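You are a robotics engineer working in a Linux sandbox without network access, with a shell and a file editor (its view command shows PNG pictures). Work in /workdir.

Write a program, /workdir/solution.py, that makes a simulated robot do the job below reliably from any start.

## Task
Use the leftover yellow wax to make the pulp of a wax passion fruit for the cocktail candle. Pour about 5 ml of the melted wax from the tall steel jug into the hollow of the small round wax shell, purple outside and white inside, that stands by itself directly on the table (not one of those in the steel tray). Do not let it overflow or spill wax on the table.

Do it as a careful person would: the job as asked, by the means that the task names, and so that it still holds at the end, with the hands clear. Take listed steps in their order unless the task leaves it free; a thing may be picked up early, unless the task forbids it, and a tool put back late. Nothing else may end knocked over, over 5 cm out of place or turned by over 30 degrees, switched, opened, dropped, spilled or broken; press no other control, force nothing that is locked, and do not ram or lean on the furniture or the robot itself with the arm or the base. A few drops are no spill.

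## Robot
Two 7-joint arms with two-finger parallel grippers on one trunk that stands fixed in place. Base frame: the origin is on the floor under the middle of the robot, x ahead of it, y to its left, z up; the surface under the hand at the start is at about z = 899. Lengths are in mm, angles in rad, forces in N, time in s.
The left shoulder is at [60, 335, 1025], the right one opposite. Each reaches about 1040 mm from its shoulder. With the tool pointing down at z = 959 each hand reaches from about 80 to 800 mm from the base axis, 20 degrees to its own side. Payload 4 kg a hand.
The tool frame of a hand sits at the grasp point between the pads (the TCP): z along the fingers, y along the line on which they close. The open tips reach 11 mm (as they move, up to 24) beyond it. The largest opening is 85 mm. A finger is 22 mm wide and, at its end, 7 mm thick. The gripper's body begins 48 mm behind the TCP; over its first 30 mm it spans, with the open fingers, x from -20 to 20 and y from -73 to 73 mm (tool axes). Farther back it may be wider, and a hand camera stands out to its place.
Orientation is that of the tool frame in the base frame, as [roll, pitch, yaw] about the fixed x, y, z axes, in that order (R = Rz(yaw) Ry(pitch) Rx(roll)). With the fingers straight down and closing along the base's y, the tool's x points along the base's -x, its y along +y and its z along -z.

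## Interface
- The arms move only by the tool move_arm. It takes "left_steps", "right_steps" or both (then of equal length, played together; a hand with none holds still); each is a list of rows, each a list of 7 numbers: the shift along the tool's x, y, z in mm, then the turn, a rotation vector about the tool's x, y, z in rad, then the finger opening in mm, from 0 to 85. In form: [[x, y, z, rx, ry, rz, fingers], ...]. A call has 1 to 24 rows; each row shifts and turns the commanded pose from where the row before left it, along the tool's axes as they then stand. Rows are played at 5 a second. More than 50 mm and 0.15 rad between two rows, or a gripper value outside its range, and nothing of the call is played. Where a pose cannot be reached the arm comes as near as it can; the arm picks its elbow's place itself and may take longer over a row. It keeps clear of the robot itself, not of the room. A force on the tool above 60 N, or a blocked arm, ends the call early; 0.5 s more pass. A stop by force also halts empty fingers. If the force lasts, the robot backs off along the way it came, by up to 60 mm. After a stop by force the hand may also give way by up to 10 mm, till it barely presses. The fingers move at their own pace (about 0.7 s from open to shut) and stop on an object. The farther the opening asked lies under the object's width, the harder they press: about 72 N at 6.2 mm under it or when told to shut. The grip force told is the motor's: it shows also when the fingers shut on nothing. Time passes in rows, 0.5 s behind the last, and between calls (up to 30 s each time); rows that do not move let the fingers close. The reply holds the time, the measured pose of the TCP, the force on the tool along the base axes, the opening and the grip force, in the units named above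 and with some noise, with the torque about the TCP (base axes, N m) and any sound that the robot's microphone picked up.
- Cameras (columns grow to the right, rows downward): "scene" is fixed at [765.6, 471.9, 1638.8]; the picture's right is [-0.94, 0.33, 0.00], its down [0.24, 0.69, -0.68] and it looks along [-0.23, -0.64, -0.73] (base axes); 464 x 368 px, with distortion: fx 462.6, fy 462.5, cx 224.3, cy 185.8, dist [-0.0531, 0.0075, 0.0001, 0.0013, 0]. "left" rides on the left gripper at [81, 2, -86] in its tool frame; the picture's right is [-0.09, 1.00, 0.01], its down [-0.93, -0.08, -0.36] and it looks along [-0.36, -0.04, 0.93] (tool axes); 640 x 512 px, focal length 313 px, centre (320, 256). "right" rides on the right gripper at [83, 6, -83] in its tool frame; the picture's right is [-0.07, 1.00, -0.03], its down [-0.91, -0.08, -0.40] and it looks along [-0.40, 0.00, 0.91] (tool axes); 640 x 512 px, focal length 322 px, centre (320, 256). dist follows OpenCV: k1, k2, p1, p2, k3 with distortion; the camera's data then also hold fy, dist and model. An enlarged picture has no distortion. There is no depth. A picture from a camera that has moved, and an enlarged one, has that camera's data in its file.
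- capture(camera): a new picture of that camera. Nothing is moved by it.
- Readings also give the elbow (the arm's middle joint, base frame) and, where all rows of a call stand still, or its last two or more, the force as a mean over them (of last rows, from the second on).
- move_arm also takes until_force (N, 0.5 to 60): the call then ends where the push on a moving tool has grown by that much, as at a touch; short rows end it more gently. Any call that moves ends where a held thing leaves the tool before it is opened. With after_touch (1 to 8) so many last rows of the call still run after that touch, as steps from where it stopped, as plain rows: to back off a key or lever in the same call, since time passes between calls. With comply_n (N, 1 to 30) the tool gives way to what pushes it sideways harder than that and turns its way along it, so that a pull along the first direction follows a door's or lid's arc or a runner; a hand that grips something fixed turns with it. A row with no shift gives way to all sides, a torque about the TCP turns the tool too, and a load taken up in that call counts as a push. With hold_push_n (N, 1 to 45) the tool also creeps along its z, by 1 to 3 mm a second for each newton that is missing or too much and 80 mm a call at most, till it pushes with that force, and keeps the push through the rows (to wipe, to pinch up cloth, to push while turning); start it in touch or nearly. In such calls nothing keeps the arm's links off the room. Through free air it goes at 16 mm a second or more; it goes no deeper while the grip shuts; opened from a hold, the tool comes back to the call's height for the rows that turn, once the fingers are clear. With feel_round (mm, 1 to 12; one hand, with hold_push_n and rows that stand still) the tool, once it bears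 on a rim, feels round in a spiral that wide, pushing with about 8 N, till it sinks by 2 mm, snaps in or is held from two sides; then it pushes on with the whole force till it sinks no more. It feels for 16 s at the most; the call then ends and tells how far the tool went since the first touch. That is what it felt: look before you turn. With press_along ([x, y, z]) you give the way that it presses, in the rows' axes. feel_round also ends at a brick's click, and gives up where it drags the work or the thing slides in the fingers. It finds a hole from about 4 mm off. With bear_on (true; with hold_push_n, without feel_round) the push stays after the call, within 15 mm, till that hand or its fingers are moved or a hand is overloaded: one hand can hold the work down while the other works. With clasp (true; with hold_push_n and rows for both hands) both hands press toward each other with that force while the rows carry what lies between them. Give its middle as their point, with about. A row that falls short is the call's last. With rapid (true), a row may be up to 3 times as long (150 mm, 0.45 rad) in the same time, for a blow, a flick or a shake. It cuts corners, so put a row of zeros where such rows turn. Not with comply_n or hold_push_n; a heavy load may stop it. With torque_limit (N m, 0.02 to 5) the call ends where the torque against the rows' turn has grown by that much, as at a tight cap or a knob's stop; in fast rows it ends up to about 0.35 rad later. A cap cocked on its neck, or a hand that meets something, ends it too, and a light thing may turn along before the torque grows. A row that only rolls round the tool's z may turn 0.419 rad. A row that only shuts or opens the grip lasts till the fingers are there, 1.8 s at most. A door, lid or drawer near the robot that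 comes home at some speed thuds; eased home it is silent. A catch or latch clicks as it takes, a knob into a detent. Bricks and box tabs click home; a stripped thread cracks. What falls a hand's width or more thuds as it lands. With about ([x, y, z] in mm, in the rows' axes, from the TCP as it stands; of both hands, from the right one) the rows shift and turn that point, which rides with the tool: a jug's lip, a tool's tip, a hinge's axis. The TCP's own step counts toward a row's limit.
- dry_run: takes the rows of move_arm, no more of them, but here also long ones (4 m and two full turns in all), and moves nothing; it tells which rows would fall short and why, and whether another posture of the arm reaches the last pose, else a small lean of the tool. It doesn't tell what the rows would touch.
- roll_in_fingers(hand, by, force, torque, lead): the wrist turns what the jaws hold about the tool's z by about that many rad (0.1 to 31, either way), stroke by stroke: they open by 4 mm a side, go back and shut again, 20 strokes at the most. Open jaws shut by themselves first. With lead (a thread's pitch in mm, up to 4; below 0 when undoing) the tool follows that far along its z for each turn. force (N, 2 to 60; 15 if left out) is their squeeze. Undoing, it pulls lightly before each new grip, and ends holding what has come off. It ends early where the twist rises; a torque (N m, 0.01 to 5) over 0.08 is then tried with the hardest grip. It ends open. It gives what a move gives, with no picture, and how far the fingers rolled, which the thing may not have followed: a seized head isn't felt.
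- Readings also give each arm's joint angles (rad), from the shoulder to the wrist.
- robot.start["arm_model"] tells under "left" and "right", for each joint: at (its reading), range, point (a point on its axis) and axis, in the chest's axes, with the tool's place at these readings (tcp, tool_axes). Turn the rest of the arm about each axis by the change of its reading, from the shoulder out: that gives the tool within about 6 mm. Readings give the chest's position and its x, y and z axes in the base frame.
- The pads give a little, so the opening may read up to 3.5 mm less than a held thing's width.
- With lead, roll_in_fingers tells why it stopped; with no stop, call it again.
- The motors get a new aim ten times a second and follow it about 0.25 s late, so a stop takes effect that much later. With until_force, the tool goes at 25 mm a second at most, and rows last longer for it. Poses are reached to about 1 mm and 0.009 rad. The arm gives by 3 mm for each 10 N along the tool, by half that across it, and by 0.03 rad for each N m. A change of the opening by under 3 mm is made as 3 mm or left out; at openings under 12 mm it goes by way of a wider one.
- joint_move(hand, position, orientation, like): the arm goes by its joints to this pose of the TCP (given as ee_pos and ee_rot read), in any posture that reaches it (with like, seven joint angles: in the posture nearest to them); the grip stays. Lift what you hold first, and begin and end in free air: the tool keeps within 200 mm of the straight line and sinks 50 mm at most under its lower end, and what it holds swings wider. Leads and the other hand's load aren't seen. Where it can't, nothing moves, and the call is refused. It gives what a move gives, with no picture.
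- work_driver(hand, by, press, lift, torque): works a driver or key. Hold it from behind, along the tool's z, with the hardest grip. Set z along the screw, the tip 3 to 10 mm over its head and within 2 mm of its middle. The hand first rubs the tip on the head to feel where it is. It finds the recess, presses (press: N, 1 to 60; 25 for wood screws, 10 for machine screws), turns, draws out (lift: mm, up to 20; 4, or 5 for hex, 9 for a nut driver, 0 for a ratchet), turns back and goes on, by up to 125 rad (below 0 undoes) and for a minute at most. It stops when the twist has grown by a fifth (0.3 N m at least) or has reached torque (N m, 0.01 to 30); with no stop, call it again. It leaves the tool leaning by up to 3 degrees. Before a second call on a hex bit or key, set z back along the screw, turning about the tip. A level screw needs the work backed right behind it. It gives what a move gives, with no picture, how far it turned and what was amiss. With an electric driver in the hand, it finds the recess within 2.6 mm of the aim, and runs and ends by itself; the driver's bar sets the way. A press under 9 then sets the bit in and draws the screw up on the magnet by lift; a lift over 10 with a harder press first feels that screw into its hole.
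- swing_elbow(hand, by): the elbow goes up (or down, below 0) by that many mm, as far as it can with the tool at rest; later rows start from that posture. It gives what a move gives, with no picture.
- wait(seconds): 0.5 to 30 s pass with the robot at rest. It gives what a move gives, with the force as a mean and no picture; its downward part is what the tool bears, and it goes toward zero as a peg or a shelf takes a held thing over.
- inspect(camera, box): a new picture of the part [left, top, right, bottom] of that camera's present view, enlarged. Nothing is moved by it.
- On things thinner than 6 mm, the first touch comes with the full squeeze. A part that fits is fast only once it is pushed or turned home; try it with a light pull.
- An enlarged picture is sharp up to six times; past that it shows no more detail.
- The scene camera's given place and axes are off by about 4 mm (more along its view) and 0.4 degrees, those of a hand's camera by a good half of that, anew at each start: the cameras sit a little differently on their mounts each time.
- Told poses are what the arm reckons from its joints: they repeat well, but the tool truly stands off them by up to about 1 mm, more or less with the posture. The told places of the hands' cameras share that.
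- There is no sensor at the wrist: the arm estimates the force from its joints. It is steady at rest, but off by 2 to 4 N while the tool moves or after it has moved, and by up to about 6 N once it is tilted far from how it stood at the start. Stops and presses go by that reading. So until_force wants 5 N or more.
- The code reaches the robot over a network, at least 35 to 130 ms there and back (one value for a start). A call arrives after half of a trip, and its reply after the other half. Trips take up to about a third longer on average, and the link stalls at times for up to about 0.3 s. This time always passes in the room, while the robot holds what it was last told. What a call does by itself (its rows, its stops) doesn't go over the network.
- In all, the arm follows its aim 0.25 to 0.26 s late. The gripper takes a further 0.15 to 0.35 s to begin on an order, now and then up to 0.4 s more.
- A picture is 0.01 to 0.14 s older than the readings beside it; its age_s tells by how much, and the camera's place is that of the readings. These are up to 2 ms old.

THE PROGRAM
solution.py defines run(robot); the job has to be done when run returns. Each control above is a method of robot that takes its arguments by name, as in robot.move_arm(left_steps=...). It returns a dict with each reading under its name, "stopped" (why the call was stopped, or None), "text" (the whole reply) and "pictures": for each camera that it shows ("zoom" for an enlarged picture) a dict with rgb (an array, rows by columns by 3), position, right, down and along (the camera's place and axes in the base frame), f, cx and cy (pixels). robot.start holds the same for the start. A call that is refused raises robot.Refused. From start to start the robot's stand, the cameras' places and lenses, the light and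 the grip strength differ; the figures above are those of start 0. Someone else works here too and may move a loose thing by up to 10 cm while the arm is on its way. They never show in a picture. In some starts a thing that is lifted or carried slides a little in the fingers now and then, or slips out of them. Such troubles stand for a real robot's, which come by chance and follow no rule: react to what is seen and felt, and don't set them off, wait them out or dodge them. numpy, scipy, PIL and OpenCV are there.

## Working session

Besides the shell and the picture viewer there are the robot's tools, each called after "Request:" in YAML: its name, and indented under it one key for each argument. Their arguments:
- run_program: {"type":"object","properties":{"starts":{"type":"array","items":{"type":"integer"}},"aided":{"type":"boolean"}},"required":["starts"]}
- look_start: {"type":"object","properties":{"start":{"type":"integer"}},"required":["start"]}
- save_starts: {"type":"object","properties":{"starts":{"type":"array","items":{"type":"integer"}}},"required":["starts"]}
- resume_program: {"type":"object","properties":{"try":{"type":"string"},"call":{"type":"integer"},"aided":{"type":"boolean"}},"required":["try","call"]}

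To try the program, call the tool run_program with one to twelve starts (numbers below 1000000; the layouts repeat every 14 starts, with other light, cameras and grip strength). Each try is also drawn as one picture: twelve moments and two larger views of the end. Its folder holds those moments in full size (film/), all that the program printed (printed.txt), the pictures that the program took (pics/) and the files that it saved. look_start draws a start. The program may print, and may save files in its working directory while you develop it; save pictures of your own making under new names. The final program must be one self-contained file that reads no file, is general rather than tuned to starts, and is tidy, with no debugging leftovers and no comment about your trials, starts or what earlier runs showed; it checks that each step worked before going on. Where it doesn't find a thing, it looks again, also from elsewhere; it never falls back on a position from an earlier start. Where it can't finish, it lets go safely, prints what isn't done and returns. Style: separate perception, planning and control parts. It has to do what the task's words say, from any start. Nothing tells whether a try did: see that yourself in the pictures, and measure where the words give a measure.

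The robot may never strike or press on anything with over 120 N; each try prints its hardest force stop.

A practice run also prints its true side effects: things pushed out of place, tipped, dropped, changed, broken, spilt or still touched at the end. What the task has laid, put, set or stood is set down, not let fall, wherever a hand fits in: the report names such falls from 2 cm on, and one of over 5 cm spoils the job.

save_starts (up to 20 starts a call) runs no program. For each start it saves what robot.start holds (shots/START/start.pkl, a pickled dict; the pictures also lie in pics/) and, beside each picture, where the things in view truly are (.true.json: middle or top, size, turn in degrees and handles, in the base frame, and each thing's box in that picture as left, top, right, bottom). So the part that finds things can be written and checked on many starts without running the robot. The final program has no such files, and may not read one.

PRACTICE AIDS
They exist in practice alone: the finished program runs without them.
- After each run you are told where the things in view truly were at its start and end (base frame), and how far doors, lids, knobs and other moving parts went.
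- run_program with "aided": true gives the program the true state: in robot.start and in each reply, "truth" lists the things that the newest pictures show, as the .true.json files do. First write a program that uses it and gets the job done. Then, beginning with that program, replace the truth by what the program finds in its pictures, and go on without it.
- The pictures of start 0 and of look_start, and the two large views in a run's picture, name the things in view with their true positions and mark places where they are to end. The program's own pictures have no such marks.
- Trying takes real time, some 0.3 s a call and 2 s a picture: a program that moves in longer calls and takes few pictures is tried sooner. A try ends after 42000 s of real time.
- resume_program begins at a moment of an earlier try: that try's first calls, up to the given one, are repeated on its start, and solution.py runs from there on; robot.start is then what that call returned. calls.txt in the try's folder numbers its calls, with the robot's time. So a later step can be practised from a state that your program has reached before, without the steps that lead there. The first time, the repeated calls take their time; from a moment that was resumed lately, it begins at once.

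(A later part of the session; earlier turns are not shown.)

View /workdir/view/a.png

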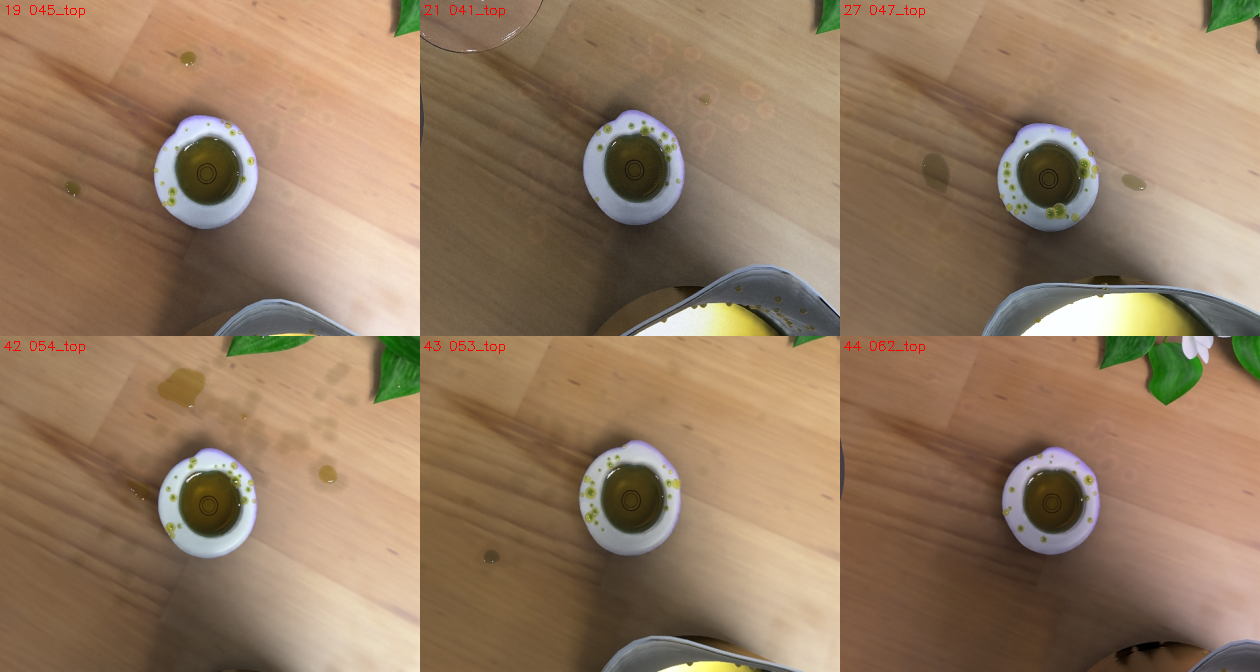

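```bash
cd /workdir && ls && wc -l src/*.py && cat build.sh && cat src/a_head.py
```

```text
build.sh
dev
pics
res.txt
runs
shots
solution.py
src
start0
view
  131 src/a_head.py
  323 src/b_see.py
  174 src/c_plan.py
  284 src/d_ctl.py
  912 total
#!/bin/bash
# ./build.sh [dev tails...]  (no argument = final program)
cd /workdir; cat src/*.py "$@" > solution.py; python3 -c "import solution"
"""Pour about 5 ml of melted wax from the steel jug into the wax fruit shell.

The left hand takes the jug by its handle and pours in short doses. The right
hand's camera surveys the table and reads the level in the shell after each dose.
Lengths are in mm, angles in rad, volumes in ml.
"""
import contextlib
import warnings
from dataclasses import dataclass

import cv2
import numpy as np
from scipy import ndimage, optimize
from scipy.spatial.transform import Rotation

# ------------------------------------------------------------------ geometry

DEG = np.pi / 180
UP = np.array([0.0, 0.0, 1.0])


def unit(vector):
    vector = np.asarray(vector, float)
    return vector / np.linalg.norm(vector, axis=-1, keepdims=True)


def level_direction(heading):
    """Horizontal unit vector(s) with the given heading."""
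    heading = np.asarray(heading, float)
    return np.stack([np.cos(heading), np.sin(heading), np.zeros_like(heading)], -1)


def heading_of(vector):
    return float(np.arctan2(vector[1], vector[0]))


def wrap(angle):
    return (angle + np.pi) % (2 * np.pi) - np.pi


def turned(rotation_vector):
    return Rotation.from_rotvec(rotation_vector).as_matrix()


def tilted(heading, tilt=0.0):
    """Axes whose x has this heading and dips below the horizontal by the tilt."""
    return Rotation.from_euler("ZY", [heading, tilt]).as_matrix()


@dataclass
class Pose:
    position: np.ndarray
    axes: np.ndarray

    def __matmul__(self, other):
        return Pose(self.apply(other.position), self.axes @ other.axes)

    def apply(self, points):
        return np.asarray(points, float) @ self.axes.T + self.position

    def inverse(self):
        return Pose(-self.axes.T @ self.position, self.axes.T)

    def shifted(self, shift):
        return Pose(self.position + shift, self.axes)

    def step_to(self, other):
        """Shift and rotation vector, in this pose's own axes, that lead to the other pose."""
        step = self.inverse() @ other
        return step.position, Rotation.from_matrix(step.axes).as_rotvec()

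    def distance_to(self, other):
        return tuple(np.linalg.norm(part) for part in self.step_to(other))

    def towards(self, other, share):
        shift, turn = self.step_to(other)
        return self @ Pose(shift * share, turned(turn * share))


# ------------------------------------------------------- shapes of the things

TABLE_HEIGHT = 899.0  # rough; only the searches begin from it

# The jug's frame lies in the middle of its mouth, x towards the spout, z up.
JUG_HEIGHT = 155.0
JUG_RADIUS = 52.6
RIM_BAND = 2.9  # width of the flared band inside the rim
SPOUT_REACH = 8.1
SPOUT_SPREAD = 16 * DEG
LIP = np.array([60.0, 0.0, 0.0])
STRAP_HALF_WIDTH = 11.7
ARCH_MIDDLE = np.array([-72.1, 0.0, -33.4])  # the handle's strap begins with a half round
ARCH_RADII = (20.3, 21.5, 21.1, 20.0, 19.7, 20.4, 21.0)  # every 30 degrees, from the wall on

# A shell's place is the middle of its mouth.
SHELL_HEIGHT = 21.0
SHELL_RADIUS = 21.0
MOUTH_RADIUS = 14.3
HOLLOW_DEPTHS = np.array([0.0, 2.0, 5.0, 8.0, 11.0, 13.5, 15.4, 16.4])
HOLLOW_RADII = np.array([MOUTH_RADIUS, 13.9, 13.4, 12.8, 11.8, 9.7, 6.0, 0.0])


def rim_curve(first, last, drop=0.0):
    angles = np.arange(first, last, 3) * DEG
    radii = JUG_RADIUS + SPOUT_REACH * np.exp(-(angles / SPOUT_SPREAD) ** 2)
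    return level_direction(angles) * radii[:, None] - drop * UP


def strap_curve(first, last, side):
    degrees = np.arange(first, last, 4)
    radii = np.interp(degrees, np.arange(0, 181, 30), ARCH_RADII)
    x, z, _ = (level_direction(degrees * DEG) * radii[:, None]).T
    return ARCH_MIDDLE + np.column_stack([x, np.full_like(x, side * STRAP_HALF_WIDTH), z])


def outline(*curves):
    """The curves' points, each paired with a point a little farther along its tangent."""
    return np.vstack([np.stack([c, c + unit(np.gradient(c, axis=0))], 1) for c in curves])


def hollow_volume(depth):
    """What the shell holds when filled to this depth under its mouth."""
    depths = np.linspace(depth, HOLLOW_DEPTHS[-1], 80)
    areas = np.pi * np.interp(depths, HOLLOW_DEPTHS, HOLLOW_RADII) ** 2
    return float(areas.mean() * (depths[-1] - depth)) / 1000


JUG_FROM_ABOVE = outline(rim_curve(-180, 180), strap_curve(50, 155, 1), strap_curve(50, 155, -1))
JUG_FROM_ITS_LEFT = outline(rim_curve(-180, 180), rim_curve(-160, -35, RIM_BAND),
                            strap_curve(0, 181, 1), strap_curve(50, 140, -1))
```

```bash
cd /workdir && cat src/b_see.py
```

```text
# ---------------------------------------------------------------- perception

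LIGHT, WARM, PURPLE = range(3)  # channels of View.tones


class View:
    """A picture with its camera."""

    def __init__(self, picture):
        self.rgb = np.asarray(picture["rgb"], np.float32)
        self.pose = Pose(np.array(picture["position"], float),
                         np.column_stack([picture[k] for k in ("right", "down", "along")]))
        self.focal = picture["f"]
        self.centre = np.array([picture["cx"], picture["cy"]], float)
        self.size = np.array(self.rgb.shape[1::-1])

    def project(self, points):
        local = (np.asarray(points, float) - self.pose.position) @ self.pose.axes
        return self.centre + self.focal * local[..., :2] / np.maximum(local[..., 2:], 1.0)

    def shows(self, points):
        pixels = self.project(points)
        return np.all((pixels > 2) & (pixels < self.size - 2), axis=-1)

    def pixels_per_mm(self, point):
        return self.focal / np.linalg.norm(point - self.pose.position)

    def tones(self, blur):
        """Logarithmic lightness, yellow against blue, and purple against green."""
        red, green, blue = cv2.split(cv2.GaussianBlur(self.rgb, (0, 0), blur) + 4)
        return np.log(cv2.merge([(red + green + blue) / 3, (red + green) / 2 / blue,
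                                 np.sqrt(red * blue) / green]))

    def sample(self, image, points):
        """The image's values at the places where these points in space appear."""
        pixels = (self.project(points) - 0.5).astype(np.float32)
        grid = pixels.reshape(pixels.shape[0], -1, 2)
        values = cv2.remap(image, grid, None, cv2.INTER_LINEAR, borderMode=cv2.BORDER_REPLICATE)
        return values.reshape(pixels.shape[:-1] + image.shape[2:])


class EdgeMap:
    """Tells how well curves in space lie on a picture's edges, which are widened by so many pixels."""

    def __init__(self, view, width):
        self.view = view
        dy, dx = np.gradient(view.tones(0.9)[..., :2] * np.float32([1.0, 1.5]), axis=(0, 1))
        strength = np.sqrt((dx * dx + dy * dy).sum(-1, keepdims=True)) + 1e-6
        doubled = np.dstack([(dx * dx - dy * dy).sum(-1), (2 * dx * dy).sum(-1)])
        self.field = cv2.GaussianBlur(doubled / (strength * (strength + 0.08)), (0, 0), width)
        self.field[[0, -1]] = self.field[:, [0, -1]] = 0

    def support(self, shape, pose):
        """About 0 where the outline, so placed, meets no edges of its direction, and up to 1."""
        pairs = pose.apply(shape)
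        field = self.view.sample(self.field, pairs[:, 0])
        x, y = unit(np.diff(self.view.project(pairs), axis=1)[:, 0] + 1e-9).T
        return float(np.mean(field[:, 0] * (y * y - x * x) - field[:, 1] * 2 * x * y))


@dataclass
class Sighting:
    """Where one picture puts a thing, its distance judged by its usual size."""
    view: View
    place: np.ndarray
    quality: float
    heading: float = 0.0


def climb(score, start, steps):
    """The arguments of the score's maximum nearest to the start."""
    start, steps = np.asarray(start, float), np.asarray(steps, float)
    for reach in (1.0, 0.5):
        simplex = np.vstack([np.zeros(len(start)), np.eye(len(start)) * reach])
        found = optimize.minimize(lambda x: -score(start + x * steps), simplex[0], method="Nelder-Mead",
                                  options={"initial_simplex": simplex, "xatol": 0.02, "fatol": 1e-4})
        start = start + found.x * steps
    return start


def level_grid(middle, reach, spacing):
    offsets = np.arange(-reach, reach + spacing / 2, spacing)
    x, y = np.meshgrid(offsets, offsets)
    return np.asarray(middle, float) + np.stack([x, y, np.zeros_like(x)], -1)


def ring(middle, radii):
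    """Points on level circles: one row for each radius."""
    return middle + np.multiply.outer(radii, level_direction(np.arange(0, 360, 5) * DEG))


def peaks(score, window, count):
    rows, columns = np.nonzero((score == ndimage.maximum_filter(score, window)) & (score > 0))
    order = np.argsort(-score[rows, columns])[:count]
    return list(zip(rows[order], columns[order]))


def circle_candidates(view, middle, reach, radius, count):
    """Likely middles of level circles of this radius at the height of the given middle."""
    spacing = radius / 24
    grid = level_grid(middle, reach, spacing)
    plan = view.sample(view.tones(1.0), grid)[..., :2] * np.float32([1.0, 2.0])
    dy, dx = np.gradient(cv2.GaussianBlur(plan, (0, 0), 1.0), axis=(0, 1))
    energy = ((dx * dx + dy * dy).sum(-1) + 0.04 ** 2) / np.maximum(view.shows(grid), 1e-9)
    offsets = level_grid(np.zeros(3), 1.25 * radius, spacing)
    band = np.exp(-((np.linalg.norm(offsets, axis=-1) - radius) / (0.07 * radius)) ** 2)
    doubled = 2 * np.arctan2(offsets[..., 1], offsets[..., 0])
    score = (cv2.filter2D((dx * dx - dy * dy).sum(-1) / energy, -1, band * np.cos(doubled))
             + cv2.filter2D((2 * dx * dy).sum(-1) / energy, -1, band * np.sin(doubled)))
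    return [grid[peak] for peak in peaks(score, 9, count)]


def sight_axes(view, place):
    """Two directions across the line of sight to the place, and that line."""
    along = unit(place - view.pose.position)
    across = unit(np.cross(view.pose.axes[:, 1], along))
    return np.column_stack([across, np.cross(along, across), along])


def fit_standing_jug(edge_maps, place):
    """Fit an upright jug to the edges near this place, from the coarsest map to the finest."""
    view = edge_maps[0].view
    axes = sight_axes(view, place)

    def jug(x):
        return Pose(place + axes @ x[:3], tilted(x[3]))

    def refined(edges, start, scale):
        best = climb(lambda x: edges.support(JUG_FROM_ABOVE, jug(x)), start, scale * np.array([1, 1, 4, DEG]))
        return edges.support(JUG_FROM_ABOVE, jug(best)), best

    best = np.zeros(4)
    for edges in edge_maps[:-1]:
        best[3] = max(best[3] + np.arange(0, 360, 2) * DEG,
                      key=lambda heading: edges.support(JUG_FROM_ABOVE, jug([*best[:3], heading])))
        _, best = refined(edges, best, 2.0)
    # The rim's inner edge fits nearly as well, as that of a jug a little farther off.
    quality, best = max((refined(edge_maps[-1], best - [0, 0, nearer, 0], 0.8) for nearer in (0, 4, 8)),
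                        key=lambda fit: fit[0])
    return Sighting(view, jug(best).position, quality, wrap(best[3]))


def find_jug(view, middle, reach):
    """The jug whose mouth lies within reach of the middle: a spouted rim round a grey inside."""
    edge_maps = [EdgeMap(view, max(0.8, mm * view.pixels_per_mm(middle))) for mm in (2.0, 1.0, 0.5)]
    tones = view.tones(1.5)
    found = []
    for place in circle_candidates(view, middle, reach + JUG_RADIUS, JUG_RADIUS, 3):
        sighting = fit_standing_jug(edge_maps, place)
        inside = view.sample(tones, ring(sighting.place, JUG_RADIUS * np.array([0.75, 0.88])))
        grey = np.mean((np.abs(inside[..., WARM]) < 0.4) & (np.abs(inside[..., PURPLE]) < 0.25))
        if sighting.quality > 0.25 and grey > 0.7 and abs(sighting.place[2] - middle[2]) < 45:
            found.append(sighting)
    return max(found, key=lambda s: s.quality, default=None)


def find_shell(view, middle, reach):
    """The shell within reach of the middle: a white ring with a purple edge, on bare wood."""
    spacing = max(0.25, reach / 250)
    grid = level_grid(middle, reach + 1.4 * SHELL_RADIUS, spacing)
    tones = view.tones(max(0.7, 0.4 * view.pixels_per_mm(middle)))
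    whiteness = tones[..., LIGHT] - 0.7 * np.minimum(np.abs(tones[..., WARM]), 0.8)
    radii = np.linalg.norm(level_grid(np.zeros(3), spacing * round(28 / spacing), spacing), axis=-1)
    hollow, rim, table = (np.float32((radii > a) & (radii < b)) for a, b in ((10, 14), (14.6, 19), (22, 26)))
    kernel = rim / rim.sum() - 0.7 * hollow / hollow.sum() - 0.3 * table / table.sum()
    score = cv2.filter2D(view.sample(whiteness, grid), -1, kernel)
    score *= view.shows(grid) & (np.linalg.norm(grid - middle, axis=-1) < reach)
    found = []
    for peak in peaks(score, int(SHELL_RADIUS / spacing), 40):
        place = grid[peak]
        hollow, *rim, table = view.sample(whiteness, ring(place, np.array([11.0, 16.0, 18.0, 26.0])))
        ringed = np.mean(np.max(rim, axis=0) > np.maximum(hollow, table) + 0.05)
        colours = view.sample(tones, ring(place, np.arange(16.0, 36.0)))
        white = np.median(colours[:2], axis=(0, 1))
        purple = np.percentile(colours[3:10, :, PURPLE].max(0), 70) - white[PURPLE]
        wood = np.mean((colours[-1, :, WARM] > white[WARM] + 0.2) & (colours[-1, :, PURPLE] > -0.3))
        if ringed > 0.8 and abs(white[WARM]) < 0.4 and purple > 0.03 and wood > 0.45:
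            found.append(Sighting(view, place, ringed + wood))
    return max(found, key=lambda s: s.quality, default=None)


def find_candles(view, jug_place):
    """Places of the tall cocktail glasses, known by the yellow wax in their bowls."""
    spacing = 3.0
    grid = level_grid(jug_place - 30 * UP, 420, spacing)
    in_mouth = view.pose.position + (grid - view.pose.position) * (
        (jug_place[2] - view.pose.position[2]) / (grid[0, 0, 2] - view.pose.position[2]))
    yellow = ((view.sample(view.tones(1.5), grid)[..., WARM] > 1.45) & view.shows(grid)
              & (view.sample(view.rgb[..., 0] - 0.9 * view.rgb[..., 1], grid) > 0)
              & (np.linalg.norm(in_mouth - jug_place, axis=-1) > 1.2 * JUG_RADIUS))
    labels, count = ndimage.label(ndimage.binary_opening(yellow, iterations=2))
    blobs = [grid[labels == k + 1] for k in range(count)]
    return [blob.mean(0) for blob in blobs if len(blob) * spacing ** 2 > 900]


class Layout:
    """The jug and the shell, fitted to sightings by one camera along with how that sits on its mount.

    The unknowns: the jug's place (3), the shell's x and y (2), the camera's shift (3) and
    turn (3), and how much larger than usual the jug is (1). Both things stand on one table.
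    """
    SPREADS = np.array([2.3, 2.3, 3.8, 0.003, 0.003, 0.003, 0.015])

    def __init__(self, jug_sightings, shell_sightings):
        self.jug_sightings, self.shell_sightings = jug_sightings, shell_sightings
        rows = [np.hstack([np.zeros((7, 5)), np.diag(1 / self.SPREADS)])]
        values = [np.zeros(7)]
        for sightings, is_jug in ((jug_sightings, True), (shell_sightings, False)):
            for sighting in sightings:
                distance = np.linalg.norm(sighting.place - sighting.view.pose.position)
                spreads = [0.5, 0.5, 0.006 * distance] if is_jug else [0.8, 0.8, distance]
                weights = (sight_axes(sighting.view, sighting.place) / spreads).T
                rows.append(weights @ self.effects(sighting, is_jug))
                values.append(weights @ (sighting.place + (not is_jug) * (JUG_HEIGHT - SHELL_HEIGHT) * UP))
        rows, values = np.vstack(rows), np.concatenate(values)
        self.unknowns = np.linalg.lstsq(rows, values, rcond=None)[0]
        self.misfit = np.abs(rows @ self.unknowns - values).max()
        self.size = 1 + self.unknowns[11]
        first = jug_sightings[0].heading
        self.heading = first + np.median([wrap(s.heading - first) for s in jug_sightings])
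        self.jug = Pose(self.unknowns[:3], tilted(self.heading))
        self.table = self.unknowns[2] - JUG_HEIGHT * self.size
        self.shell = np.array([*self.unknowns[3:5], self.table + SHELL_HEIGHT])

    @staticmethod
    def effects(sighting, is_jug):
        """How the sighted place depends on the unknowns."""
        camera = sighting.view.pose
        ray = sighting.place - camera.position
        effects = np.zeros((3, 12))
        effects[:, 5:8] = camera.axes
        effects[:, 8:11] = np.cross(camera.axes.T, ray).T
        if is_jug:
            effects[:, :3] = np.eye(3)
            effects[:, 11] = -ray
        else:
            effects[:, [3, 4, 2]] = np.eye(3)
            effects[2, 11] = -JUG_HEIGHT
        return effects

    def jug_place(self, sighting):
        """Where the jug truly is, by a further sighting with the same camera."""
        return sighting.place - self.effects(sighting, True)[:, 5:] @ self.unknowns[5:]


class HoldTracker:
    """Follows the jug's pose in the gripping hand's frame with that hand's camera."""
    FIRST_SPREADS = np.array([20, 20, 20, 0.3 * DEG, 0.6 * DEG, 0.8 * DEG])
    # The pads keep the strap from shifting along the tool's y and from turning about its x.
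    SLIDE_SPREADS = np.array([20, 0.5, 20, 0.3 * DEG, 2 * DEG, 4 * DEG])

    def __init__(self, mount, view, hold):
        """The hold is known in this first view, which so tells how far the camera misplaces the jug."""
        self.mount, self.first_hold = mount, hold
        with_margin = (self.tool(view) @ hold).apply(JUG_FROM_ITS_LEFT[:, 0] + [10, 0, 0])
        self.shape = JUG_FROM_ITS_LEFT[view.shows(with_margin)]
        self.first_seen = self.fit(view, hold, self.FIRST_SPREADS, np.arange(-9, 10, 3))

    def tool(self, view):
        return view.pose @ self.mount.inverse()

    def fit(self, view, near, spreads, y_shifts):
        tool = self.tool(view)

        def slid(x):
            return Pose(x[:3], turned(x[3:])) @ near

        def score(edges, x):
            return edges.support(self.shape, tool @ slid(x)) - 0.005 * np.sum((x / spreads) ** 2)

        coarse, fine = EdgeMap(view, 4.0), EdgeMap(view, 2.0)
        best = max((np.array([x, y, z, 0, 0, 0]) for x in np.arange(-15, 16, 1.5) for y in y_shifts
                    for z in np.arange(-20, 21, 2.5)), key=lambda x: score(coarse, x))
        for edges in (coarse, fine):
            best = climb(lambda x: score(edges, x), best, [1, 1, 1, DEG, DEG, DEG])
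        self.dbg = (np.round(np.r_[best[:3], best[3:] / DEG], 2), round(score(fine, best), 2))
        return slid(best) if score(fine, best) > 0.25 else None

    def look(self, view):
        """The jug's pose in the hand, or None if it isn't near where it was gripped."""
        seen = self.first_seen and self.fit(view, self.first_seen, self.SLIDE_SPREADS, [0])
        return seen and seen.shifted(self.first_hold.position - self.first_seen.position)

    def slide(self, hold):
        """How far the gripped spot has moved on the jug since the first view."""
        return np.linalg.norm(hold.inverse().position - self.first_hold.inverse().position)


class Gauge:
    """Reads how much wax the shell holds from how high it stands on the hollow's far wall."""

    def __init__(self, sighting):
        view, self.place = sighting.view, sighting.place
        sight = self.place - view.pose.position
        self.depths = np.arange(0.0, 13.0, 0.1)
        radii = np.interp(self.depths, HOLLOW_DEPTHS, HOLLOW_RADII)
        around = level_direction(heading_of(sight) + np.arange(-36, 37, 3) * DEG)
        wall = np.multiply.outer(radii, around) - self.depths[:, None, None] * UP
        in_mouth = wall + self.depths[:, None, None] * sight / sight[2]
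        self.visible = (in_mouth @ sight > 0) | (np.linalg.norm(in_mouth, axis=-1) < MOUTH_RADIUS - 1.5)
        self.wall = self.place + wall
        tones = view.tones(1.5)
        far_rim = self.place + np.multiply.outer(np.arange(14.5, 17.5), around)
        self.white = np.percentile(view.sample(tones, far_rim)[..., WARM], 30)
        self.pattern = self.purple_plan(view, tones, 26.0)

    def purple_plan(self, view, tones, reach):
        return np.clip(view.sample(tones, level_grid(self.place - 6 * UP, reach, 0.5))[..., PURPLE], 0, 0.3)

    def read(self, view):
        """The volume in the shell, or None if the shell no longer stands in its place."""
        tones = view.tones(1.5)
        match = cv2.matchTemplate(self.purple_plan(view, tones, 30.0), self.pattern, cv2.TM_CCOEFF_NORMED)
        shift = 0.5 * (np.array(np.unravel_index(match.argmax(), match.shape)) - len(match) // 2)
        self.dbg = (round(float(match.max()), 2), shift)
        if match.max() < 0.5 or np.linalg.norm(shift) > 2.5:
            return None
        wet = view.sample(tones, self.wall)[..., WARM] > self.white + 0.09
        votes = np.where(self.visible, np.where(wet, 1, -1), 0).sum(1)
        agreement = np.cumsum(votes[::-1])[::-1]
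        return hollow_volume(self.depths[agreement.argmax()]) if agreement.max() > 10 else 0.0
```

```bash
cd /workdir && cat src/c_plan.py src/d_ctl.py
```

```text
# ------------------------------------------------------------------ planning

SHOULDERS = {"left": np.array([60.0, 335.0, 1025.0]), "right": np.array([60.0, -335.0, 1025.0])}
WRIST_BEHIND_TCP = 310.0
WRIST_RANGE = (245.0, 720.0)  # from the shoulder

# The left hand lies level, its camera up, and pinches the strap's faces from the jug's left.
# Tipping the jug is then a roll of the wrist.
GRIP_PLACE = np.array([-94.0, 4.0, -46.0])
GRIP_AXES = np.array([[0.0, -1.0, 0.0], [0.0, 0.0, -1.0], [1.0, 0.0, 0.0]])
GRIP_POSTURE = [0.2, 0.9, -0.4, 1.9, 0.3, -1.1, 0.2]
GRIP_OPENING = 22.0  # any wider, and the inner finger brushes the jug's wall
GRIP_LEEWAY = 9.0  # how far the strap may slide on the pads before the jug is gripped anew
LEFT_PARKED = Pose(np.array([520.0, 220.0, 1200.0]), tilted(45 * DEG) @ GRIP_AXES)

CARRY_LIFT = 28.0
LIP_BEHIND = 7.0  # of the shell's middle, since the wax leaves the lip going forward
LIP_ABOVE = 8.0
REST_RISE = 22.0  # between doses the jug is raised and tipped back, out of the gauge's way
REST_TILT = 6 * DEG
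PULSE_TILT = 1.5 * DEG
CANDLE_RADIUS = 65.0  # with the wick holder that lies across the glass


def overreach(hand, tool):
    """By how much the wrist would lie outside its range."""
    span = np.linalg.norm(tool.apply([0, 0, -WRIST_BEHIND_TCP]) - SHOULDERS[hand])
    return max(0.0, WRIST_RANGE[0] - span, span - WRIST_RANGE[1])


@dataclass
class Vantage:
    """A way for the right hand to look at a place; its angles are in degrees."""
    heading: float
    dip: float
    distance: float
    aside: float  # between the line of sight and the fingers
    roll: float = 0.0  # 0 has the camera above the fingers, 90 at their right

    def tool(self, mount, place):
        sight, left, up = tilted(self.heading * DEG, self.dip * DEG).T
        outward = np.cos(self.roll * DEG) * up - np.sin(self.roll * DEG) * left
        axes = np.column_stack([outward, np.cross(sight, outward), sight]) @ turned([0, self.aside * DEG, 0])
        return Pose(place - sight * self.distance - axes @ mount.position, axes)

    def reachable_tool(self, mount, place):
        tool = self.tool(mount, place)
        inward = unit((SHOULDERS["right"] - tool.apply([0, 0, -WRIST_BEHIND_TCP])) * [1, 1, 0])
        return tool.shifted(1.25 * overreach("right", tool) * inward)


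OVERVIEW = Vantage(20, 52, 370, 25)
OVERVIEW_POSTURE = [0.2, -0.2, -0.3, 1.9, 0.2, 0.3, -0.3]
OVER_JUG = Vantage(22, 82, 240, 38)
OVER_SHELL = Vantage(25, 84, 330, 46)
BESIDE_JUG = (Vantage(70, 50, 250, 22), Vantage(100, 50, 270, 38, 90))


def jug_search_places():
    return [np.array([x, y, TABLE_HEIGHT + JUG_HEIGHT])
            for x, y in ((700.0, -50.0), (640.0, -170.0), (760.0, 80.0), (740.0, -320.0))]


def shell_search_places(jug):
    """Places on the table round the sighted jug, first where its spout points."""
    foot = jug.place - (JUG_HEIGHT - SHELL_HEIGHT) * UP
    return [foot + 130 * level_direction(jug.heading + turn * DEG) for turn in (0, -60, 60, -120, 180)]


def grip_pose(layout):
    return layout.jug @ Pose(GRIP_PLACE * layout.size, GRIP_AXES)


def backed_off(tool, distance=65.0):
    return tool.shifted(-distance * tool.axes[:, 2])


def straight_path(start, end, step, turn):
    distance, angle = start.distance_to(end)
    count = int(max(1, np.ceil(distance / step), np.ceil(angle / turn)))
    return [start.towards(end, k / count) for k in range(1, count + 1)]


def eased(count):
    """Shares of a way that begins and ends slowly, so that the wax doesn't slosh."""
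    return (1 - np.cos(np.pi * np.arange(1, count + 1) / count)) / 2


@dataclass
class PourPlan:
    """Poses of the jug for pouring along a heading, and the vantage for watching it."""
    layout: Layout
    heading: float
    watch: Vantage

    def jug_by_lip(self, lip, heading, tilt, clearance):
        """The jug with its lip there, or higher if its foot needs that to clear the table."""
        size, axes = self.layout.size, tilted(heading, tilt)
        jug = Pose(lip - axes @ LIP * size, axes)
        foot = jug.apply(np.array([JUG_RADIUS, 0, -JUG_HEIGHT]) * size)
        return jug.shifted(max(0.0, self.layout.table + clearance - foot[2]) * UP)

    def pouring(self, tilt):
        lip = self.layout.shell - LIP_BEHIND * level_direction(self.heading) + LIP_ABOVE * UP
        return self.jug_by_lip(lip, self.heading, tilt, 6.0)

    def resting(self, tilt):
        lip = self.pouring(tilt).apply(LIP * self.layout.size) + REST_RISE * UP
        return self.jug_by_lip(lip, self.heading, tilt - REST_TILT, 15.0)

    def carrying(self, standing, tilt):
        """The jug's way from just over where it stood to its rest over the shell."""
        first, last = (jug.apply(LIP * self.layout.size) for jug in (standing, self.resting(tilt)))
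        first[2] = last[2]
        heading = heading_of(standing.axes[:, 0])
        return [self.jug_by_lip(first + (last - first) * share, heading + wrap(self.heading - heading) * share,
                                (tilt - REST_TILT) * share, CARRY_LIFT + (15.0 - CARRY_LIFT) * share ** 4)
                for share in (0.0, *eased(35))]

    def cost(self, mounts, candles):
        """Grows as the jug or the hand nears a candle, or an arm the end of its reach."""
        jug = self.pouring(80 * DEG)
        tool = jug @ Pose(GRIP_PLACE, GRIP_AXES)
        bodies = [(tool.apply(mounts["left"].position), 40.0), (jug.apply([0, 0, -30]), 60.0)]
        bodies += [(tool.apply([0, 0, -back]), 55.0) for back in (80, 160, 240, 320)]
        gap = min((np.linalg.norm((place - candle)[:2]) - radius - CANDLE_RADIUS
                   for place, radius in bodies for candle in candles), default=np.inf)
        return (max(0.0, 10 - gap) + 5 * overreach("left", tool)
                + 0.5 * overreach("right", self.watch.tool(mounts["right"], self.layout.shell)))


def plan_pour(layout, mounts, candles):
    """Pour ahead and to the left, so that the right hand can look in under the jug."""
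    options = [(0.5 * abs(heading - 50) + abs(across - 55),
                PourPlan(layout, heading * DEG, Vantage(heading + across, 32, 360, 50, 90)))
               for heading in range(20, 76, 5) for across in (55, 50, 45)]
    return min(options, key=lambda option: option[0] + option[1].cost(mounts, candles))[1]


class Dosing:
    """Chooses the tilt for each dose from what the last one gave."""
    WANTED = 5.0
    FIRST_TILT = 78.7 * DEG
    LAST_TILT = 87 * DEG
    VOLUME_PER_TILT = 13 / DEG  # how much less the jug holds as it is tipped farther

    def __init__(self):
        self.tilt = self.FIRST_TILT
        self.volume = 0.0
        self.last_tilt = self.LAST_TILT

    @staticmethod
    def excess_tilt(dose):
        """How far past the beginning of the flow the jug has to go to give this dose."""
        return (max(dose, 0.04) / 1.8) ** 0.45 * DEG

    def enough(self):
        return self.volume > self.WANTED - 0.25

    def hopeless(self):
        """The jug is tipped so far that wax should have shown in the shell."""
        return self.tilt > self.last_tilt

    def record(self, volume):
        dose, self.volume = volume - self.volume, volume
        if dose > 0.25:
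            self.last_tilt = self.tilt + 2 * DEG
        wish = np.clip((self.WANTED - volume) / 2, 0.25, 0.7)
        self.tilt += dose / self.VOLUME_PER_TILT + 0.7 * (self.excess_tilt(wish) - self.excess_tilt(dose))

    def back_off(self, angle):
        """A changed hold makes the tilt unsure by this angle, which matters more as the shell fills."""
        self.tilt -= angle * self.volume / self.WANTED

# ------------------------------------------------------------------- control

class Setback(Exception):
    """A step didn't work out; the job can begin again with a new look."""


class Unfinished(Exception):
    """Going on wouldn't be safe."""


class Arm:
    def __init__(self, robot, hand):
        self.robot, self.hand = robot, hand
        self.opening = 85.0
        self.note(robot.start)
        self.aim = self.pose
        self.lens = View(robot.start["pictures"][hand])
        self.mount = self.pose.inverse() @ self.lens.pose

    def note(self, reply):
        self.pose = Pose(np.array(reply[self.hand + "_ee_pos"], float),
                         Rotation.from_euler("xyz", reply[self.hand + "_ee_rot"]).as_matrix())
        self.width = reply[self.hand + "_gripper_width"]

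    def follow(self, path):
        """Play one row for each pose; tells whether the hand got to the last."""
        for first in range(0, len(path), 24):
            part = path[first:first + 24]
            rows = [[*map(float, np.concatenate(a.step_to(b))), self.opening]
                    for a, b in zip([self.aim, *part], part)]
            reply = self.robot.move_arm(**{self.hand + "_steps": rows})
            self.note(reply)
            distance, angle = self.pose.distance_to(part[-1])
            if reply["stopped"] or distance > 6 or angle > 0.06:
                self.aim = self.pose
                return False
            self.aim = part[-1]
        return True

    def go(self, pose, step=35.0, turn=0.12):
        """Move in a straight line and come fully to rest, as pictures lag behind the readings."""
        return self.follow(straight_path(self.aim, pose, step, turn) + [pose] * 4)

    def swing(self, pose, posture=None):
        """Go by the joints, for large turns in free air; failing that, in a straight line."""
        with warnings.catch_warnings():
            warnings.simplefilter("ignore")  # a level hand sits at the Euler angles' singularity
            angles = Rotation.from_matrix(pose.axes).as_euler("xyz")
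        try:
            reply = self.robot.joint_move(hand=self.hand, position=pose.position.tolist(),
                                          orientation=angles.tolist(), **({"like": posture} if posture else {}))
        except self.robot.Refused:
            return self.go(pose)
        self.note(reply)
        self.aim = self.pose if reply["stopped"] else pose
        return not reply["stopped"]

    def set_fingers(self, opening):
        self.opening = opening
        self.follow([self.aim] * 5)

    def look(self):
        return View(self.robot.capture(camera=self.hand)["pictures"][self.hand])

    def look_closely(self, place, radius):
        """An enlarged picture of what lies within the radius of the place."""
        self.lens.pose = self.pose @ self.mount
        expect(self.lens.shows(place), "the camera couldn't be turned to its target")
        middle, half = self.lens.project(place), radius * self.lens.pixels_per_mm(place)
        box = np.clip([middle - half, middle + half], 0, self.lens.size).astype(int).ravel().tolist()
        return View(self.robot.inspect(camera=self.hand, box=box)["pictures"]["zoom"])


def expect(condition, otherwise):
    if not condition:
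        raise Setback(otherwise)


class Job:
    ATTEMPTS = 10

    def __init__(self, robot):
        self.robot = robot
        self.left, self.right = Arm(robot, "left"), Arm(robot, "right")
        self.dosing = Dosing()
        self.plan = self.tracker = self.gauge = None
        self.standing = None  # the jug's pose on the table when it was gripped
        self.hold = None  # the jug's pose in the left hand, while it is held
        self.way_back = []  # poses through which the jug has been carried
        self.at_handle = False

    def do(self):
        self.unfold()
        for attempt in range(1, self.ATTEMPTS + 1):
            try:
                self.survey()
                self.grip_jug()
                self.watch_shell()
                self.carry_to_shell()
                self.pour()
                break
            except Setback as setback:
                if attempt == self.ATTEMPTS:
                    raise
                print(f"Beginning again: {setback}.")
            finally:
                self.put_jug_back()
        self.sight_jug(OVERVIEW, self.standing.position)

    def unfold(self):
        """Raise and part the hands, and turn their cameras up."""
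        for arm, y in ((self.left, 250.0), (self.right, -250.0)):
            arm.go(Pose(np.array([430.0, y, 1220.0]), arm.aim.axes))
        expect(self.left.swing(LEFT_PARKED, GRIP_POSTURE), "the left arm can't take up its posture")
        expect(self.right.swing(OVERVIEW.tool(self.right.mount, jug_search_places()[0]), OVERVIEW_POSTURE),
               "the right arm can't take up its posture")

    # Finding the things

    def search(self, find, vantage, places, name):
        for place in places:
            self.right.go(vantage.reachable_tool(self.right.mount, place))
            sighting = find(self.right.look(), place, 300)
            if sighting:
                return sighting
        raise Setback(f"the {name} isn't to be seen")

    def sight_jug(self, vantage, place):
        self.right.go(vantage.reachable_tool(self.right.mount, place))
        sighting = find_jug(self.right.look_closely(place, 105), place, 30)
        expect(sighting, "the jug doesn't stand where it should")
        return sighting

    def sight_shell(self, vantage, place):
        self.right.go(vantage.reachable_tool(self.right.mount, place))
        sighting = find_shell(self.right.look_closely(place, 55), place, 20)
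        expect(sighting, "the shell isn't where it was seen")
        return sighting

    def survey(self):
        """Measure jug and shell from several sides. The right hand ends looking at the jug."""
        glimpse = self.search(find_jug, OVERVIEW, jug_search_places(), "jug")
        jug = self.sight_jug(OVER_JUG, glimpse.place)
        places = shell_search_places(jug)
        shell = find_shell(jug.view, places[0], 300) or self.search(find_shell, OVER_SHELL, places, "shell")
        shell = self.sight_shell(OVER_SHELL, shell.place)
        shell_view = self.right.look()
        layout = Layout([jug, *(self.sight_jug(v, jug.place) for v in BESIDE_JUG)], [shell])
        expect(layout.misfit < 5, "the looks at the jug don't agree")
        candles = [place for view in (glimpse.view, shell_view)
                   for place in find_candles(view, layout.jug.position)]
        self.plan = plan_pour(layout, {"left": self.left.mount, "right": self.right.mount}, candles)
        self.dbg = candles

    def check_jug(self, tolerance):
        """Where the jug stands now; it has to be within the tolerance of where it was measured."""
        layout = self.plan.layout
        before = layout.jug_sightings[-1]
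        now = find_jug(self.right.look_closely(before.place, 105), before.place, 30)
        expect(now, "the jug has been moved")
        shift = layout.jug_place(now) - layout.jug_place(before)
        sight = unit(now.place - now.view.pose.position)
        shift -= sight * shift[2] / sight[2]
        expect(np.linalg.norm(shift) < tolerance, "the jug has been moved")
        return layout.jug.shifted(shift)

    def watch_shell(self):
        """Bring the right camera to where it reads the level, and measure the shell once more."""
        layout = self.plan.layout
        sighting = self.sight_shell(self.plan.watch, layout.shell)
        layout = Layout(layout.jug_sightings, [*layout.shell_sightings, sighting])
        expect(layout.misfit < 5, "the shell has been moved")
        self.plan.layout = layout
        self.gauge = Gauge(sighting)

    def read_gauge(self):
        volume = self.gauge.read(self.right.look_closely(self.gauge.place, 45))
        expect(volume is not None, "the shell has been moved")
        return volume

    # Handling the jug

    def grip_jug(self):
        grip = grip_pose(self.plan.layout)
        if overreach("left", grip) > 10:
            raise Unfinished("the jug's handle is out of the left hand's reach")
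        self.left.opening = GRIP_OPENING
        expect(self.left.go(backed_off(grip).shifted(130 * UP)), "the hand didn't get over the handle")
        self.check_jug(3.0)
        expect(self.left.go(backed_off(grip), step=25), "the hand didn't get beside the handle")
        self.check_jug(3.0)
        self.at_handle = True
        expect(self.left.go(grip, step=12), "the hand didn't get to the handle")
        self.left.set_fingers(0.0)
        expect(self.holding(), "the fingers shut on nothing")
        self.standing = self.check_jug(8.0)
        self.hold = self.left.pose.inverse() @ self.standing
        self.tracker = HoldTracker(self.left.mount, self.left.look(), self.hold)
        expect(self.tracker.first_seen, "the jug isn't seen in the hand")

    def holding(self):
        return self.left.opening == 0 and 1.2 < self.left.width < 10

    def check_hold(self):
        """Take up any slide of the jug in the fingers; tells whether there was one."""
        hold = self.tracker.look(self.left.look()) if self.holding() else None
        expect(hold, "the jug has slipped from its hold")
        distance, angle = hold.inverse().distance_to(self.hold.inverse())
        slid = distance > 0.8 or angle > 0.45 * DEG
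        if slid:
            self.hold = hold
        return slid

    def tools(self, jug_path):
        return [jug @ self.hold.inverse() for jug in jug_path]

    def ease_jug(self, jug, count):
        goal, = self.tools([jug])
        return self.left.follow([self.left.aim.towards(goal, share) for share in eased(count)])

    def carry_to_shell(self):
        path = self.plan.carrying(self.standing, self.dosing.tilt)
        self.way_back = path[:1]
        expect(self.ease_jug(path[0], 8), "the jug didn't come up")
        self.check_hold()
        self.way_back = path
        expect(self.left.follow(self.tools(path)), "the jug didn't get to the shell")

    def pour(self):
        dosing = self.dosing
        dosing.volume = self.read_gauge()
        dosing.back_off(0.5 * DEG)
        while not dosing.enough():
            if dosing.hopeless():
                raise Unfinished("the level in the shell doesn't rise as the jug is tipped")
            if self.check_hold():
                dosing.back_off(0.35 * DEG)
            expect(self.tracker.slide(self.hold) < GRIP_LEEWAY, "the jug has slid too far in the fingers")
            self.give_dose(dosing.tilt)
            dosing.record(self.read_gauge())
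            if dosing.enough():
                self.robot.wait(seconds=1.5)  # for the ripples to die down
                dosing.volume = (self.read_gauge() + self.read_gauge()) / 2

    def give_dose(self, tilt):
        """Lower the lip, tip the jug past the brink for about a second, and go back to rest."""
        brink, rest = self.plan.pouring(tilt - PULSE_TILT), self.plan.resting(tilt)
        expect(self.ease_jug(brink, 6), "the jug didn't get down to the shell")
        path = [self.plan.pouring(tilt - PULSE_TILT / 2)] + [self.plan.pouring(tilt)] * 6 + [brink] * 3
        path += [brink.towards(rest, share) for share in eased(5)] + [rest] * 2
        expect(self.left.follow(self.tools(path)), "the jug was stopped over the shell")

    def put_jug_back(self):
        """Stand the jug where it was taken from, let go of it and draw the hand clear."""
        if self.way_back and self.holding():
            self.set_jug_down()
        self.way_back, self.hold = [], None
        if self.at_handle:
            self.left.set_fingers(GRIP_OPENING)
            self.left.go(backed_off(self.left.aim), step=12)
            self.at_handle = False
        self.left.go(self.left.aim.shifted(max(0.0, LEFT_PARKED.position[2] - 60 - self.left.aim.position[2]) * UP))
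        self.left.go(LEFT_PARKED)

    def set_jug_down(self):
        now = self.left.aim @ self.hold
        reached = int(np.argmin([np.dot(now.distance_to(jug), (1, 200)) for jug in self.way_back]))
        self.ease_jug(self.way_back[reached], 5)
        self.left.follow(self.tools(self.way_back[:reached][::-1]))
        for height in (8.0, -0.8):
            with contextlib.suppress(Setback):
                self.check_hold()
            self.ease_jug(self.plan.layout.jug.shifted(height * UP), 6)


def run(robot):
    job = Job(robot)
    try:
        job.do()
    except (Setback, Unfinished, robot.Refused) as trouble:
        print(f"Not done: {trouble}. The shell holds about {job.dosing.volume:.1f} of the 5 ml of wax.")
    else:
        print(f"Poured about {job.dosing.volume:.1f} ml of wax into the shell and put the jug back.")
```

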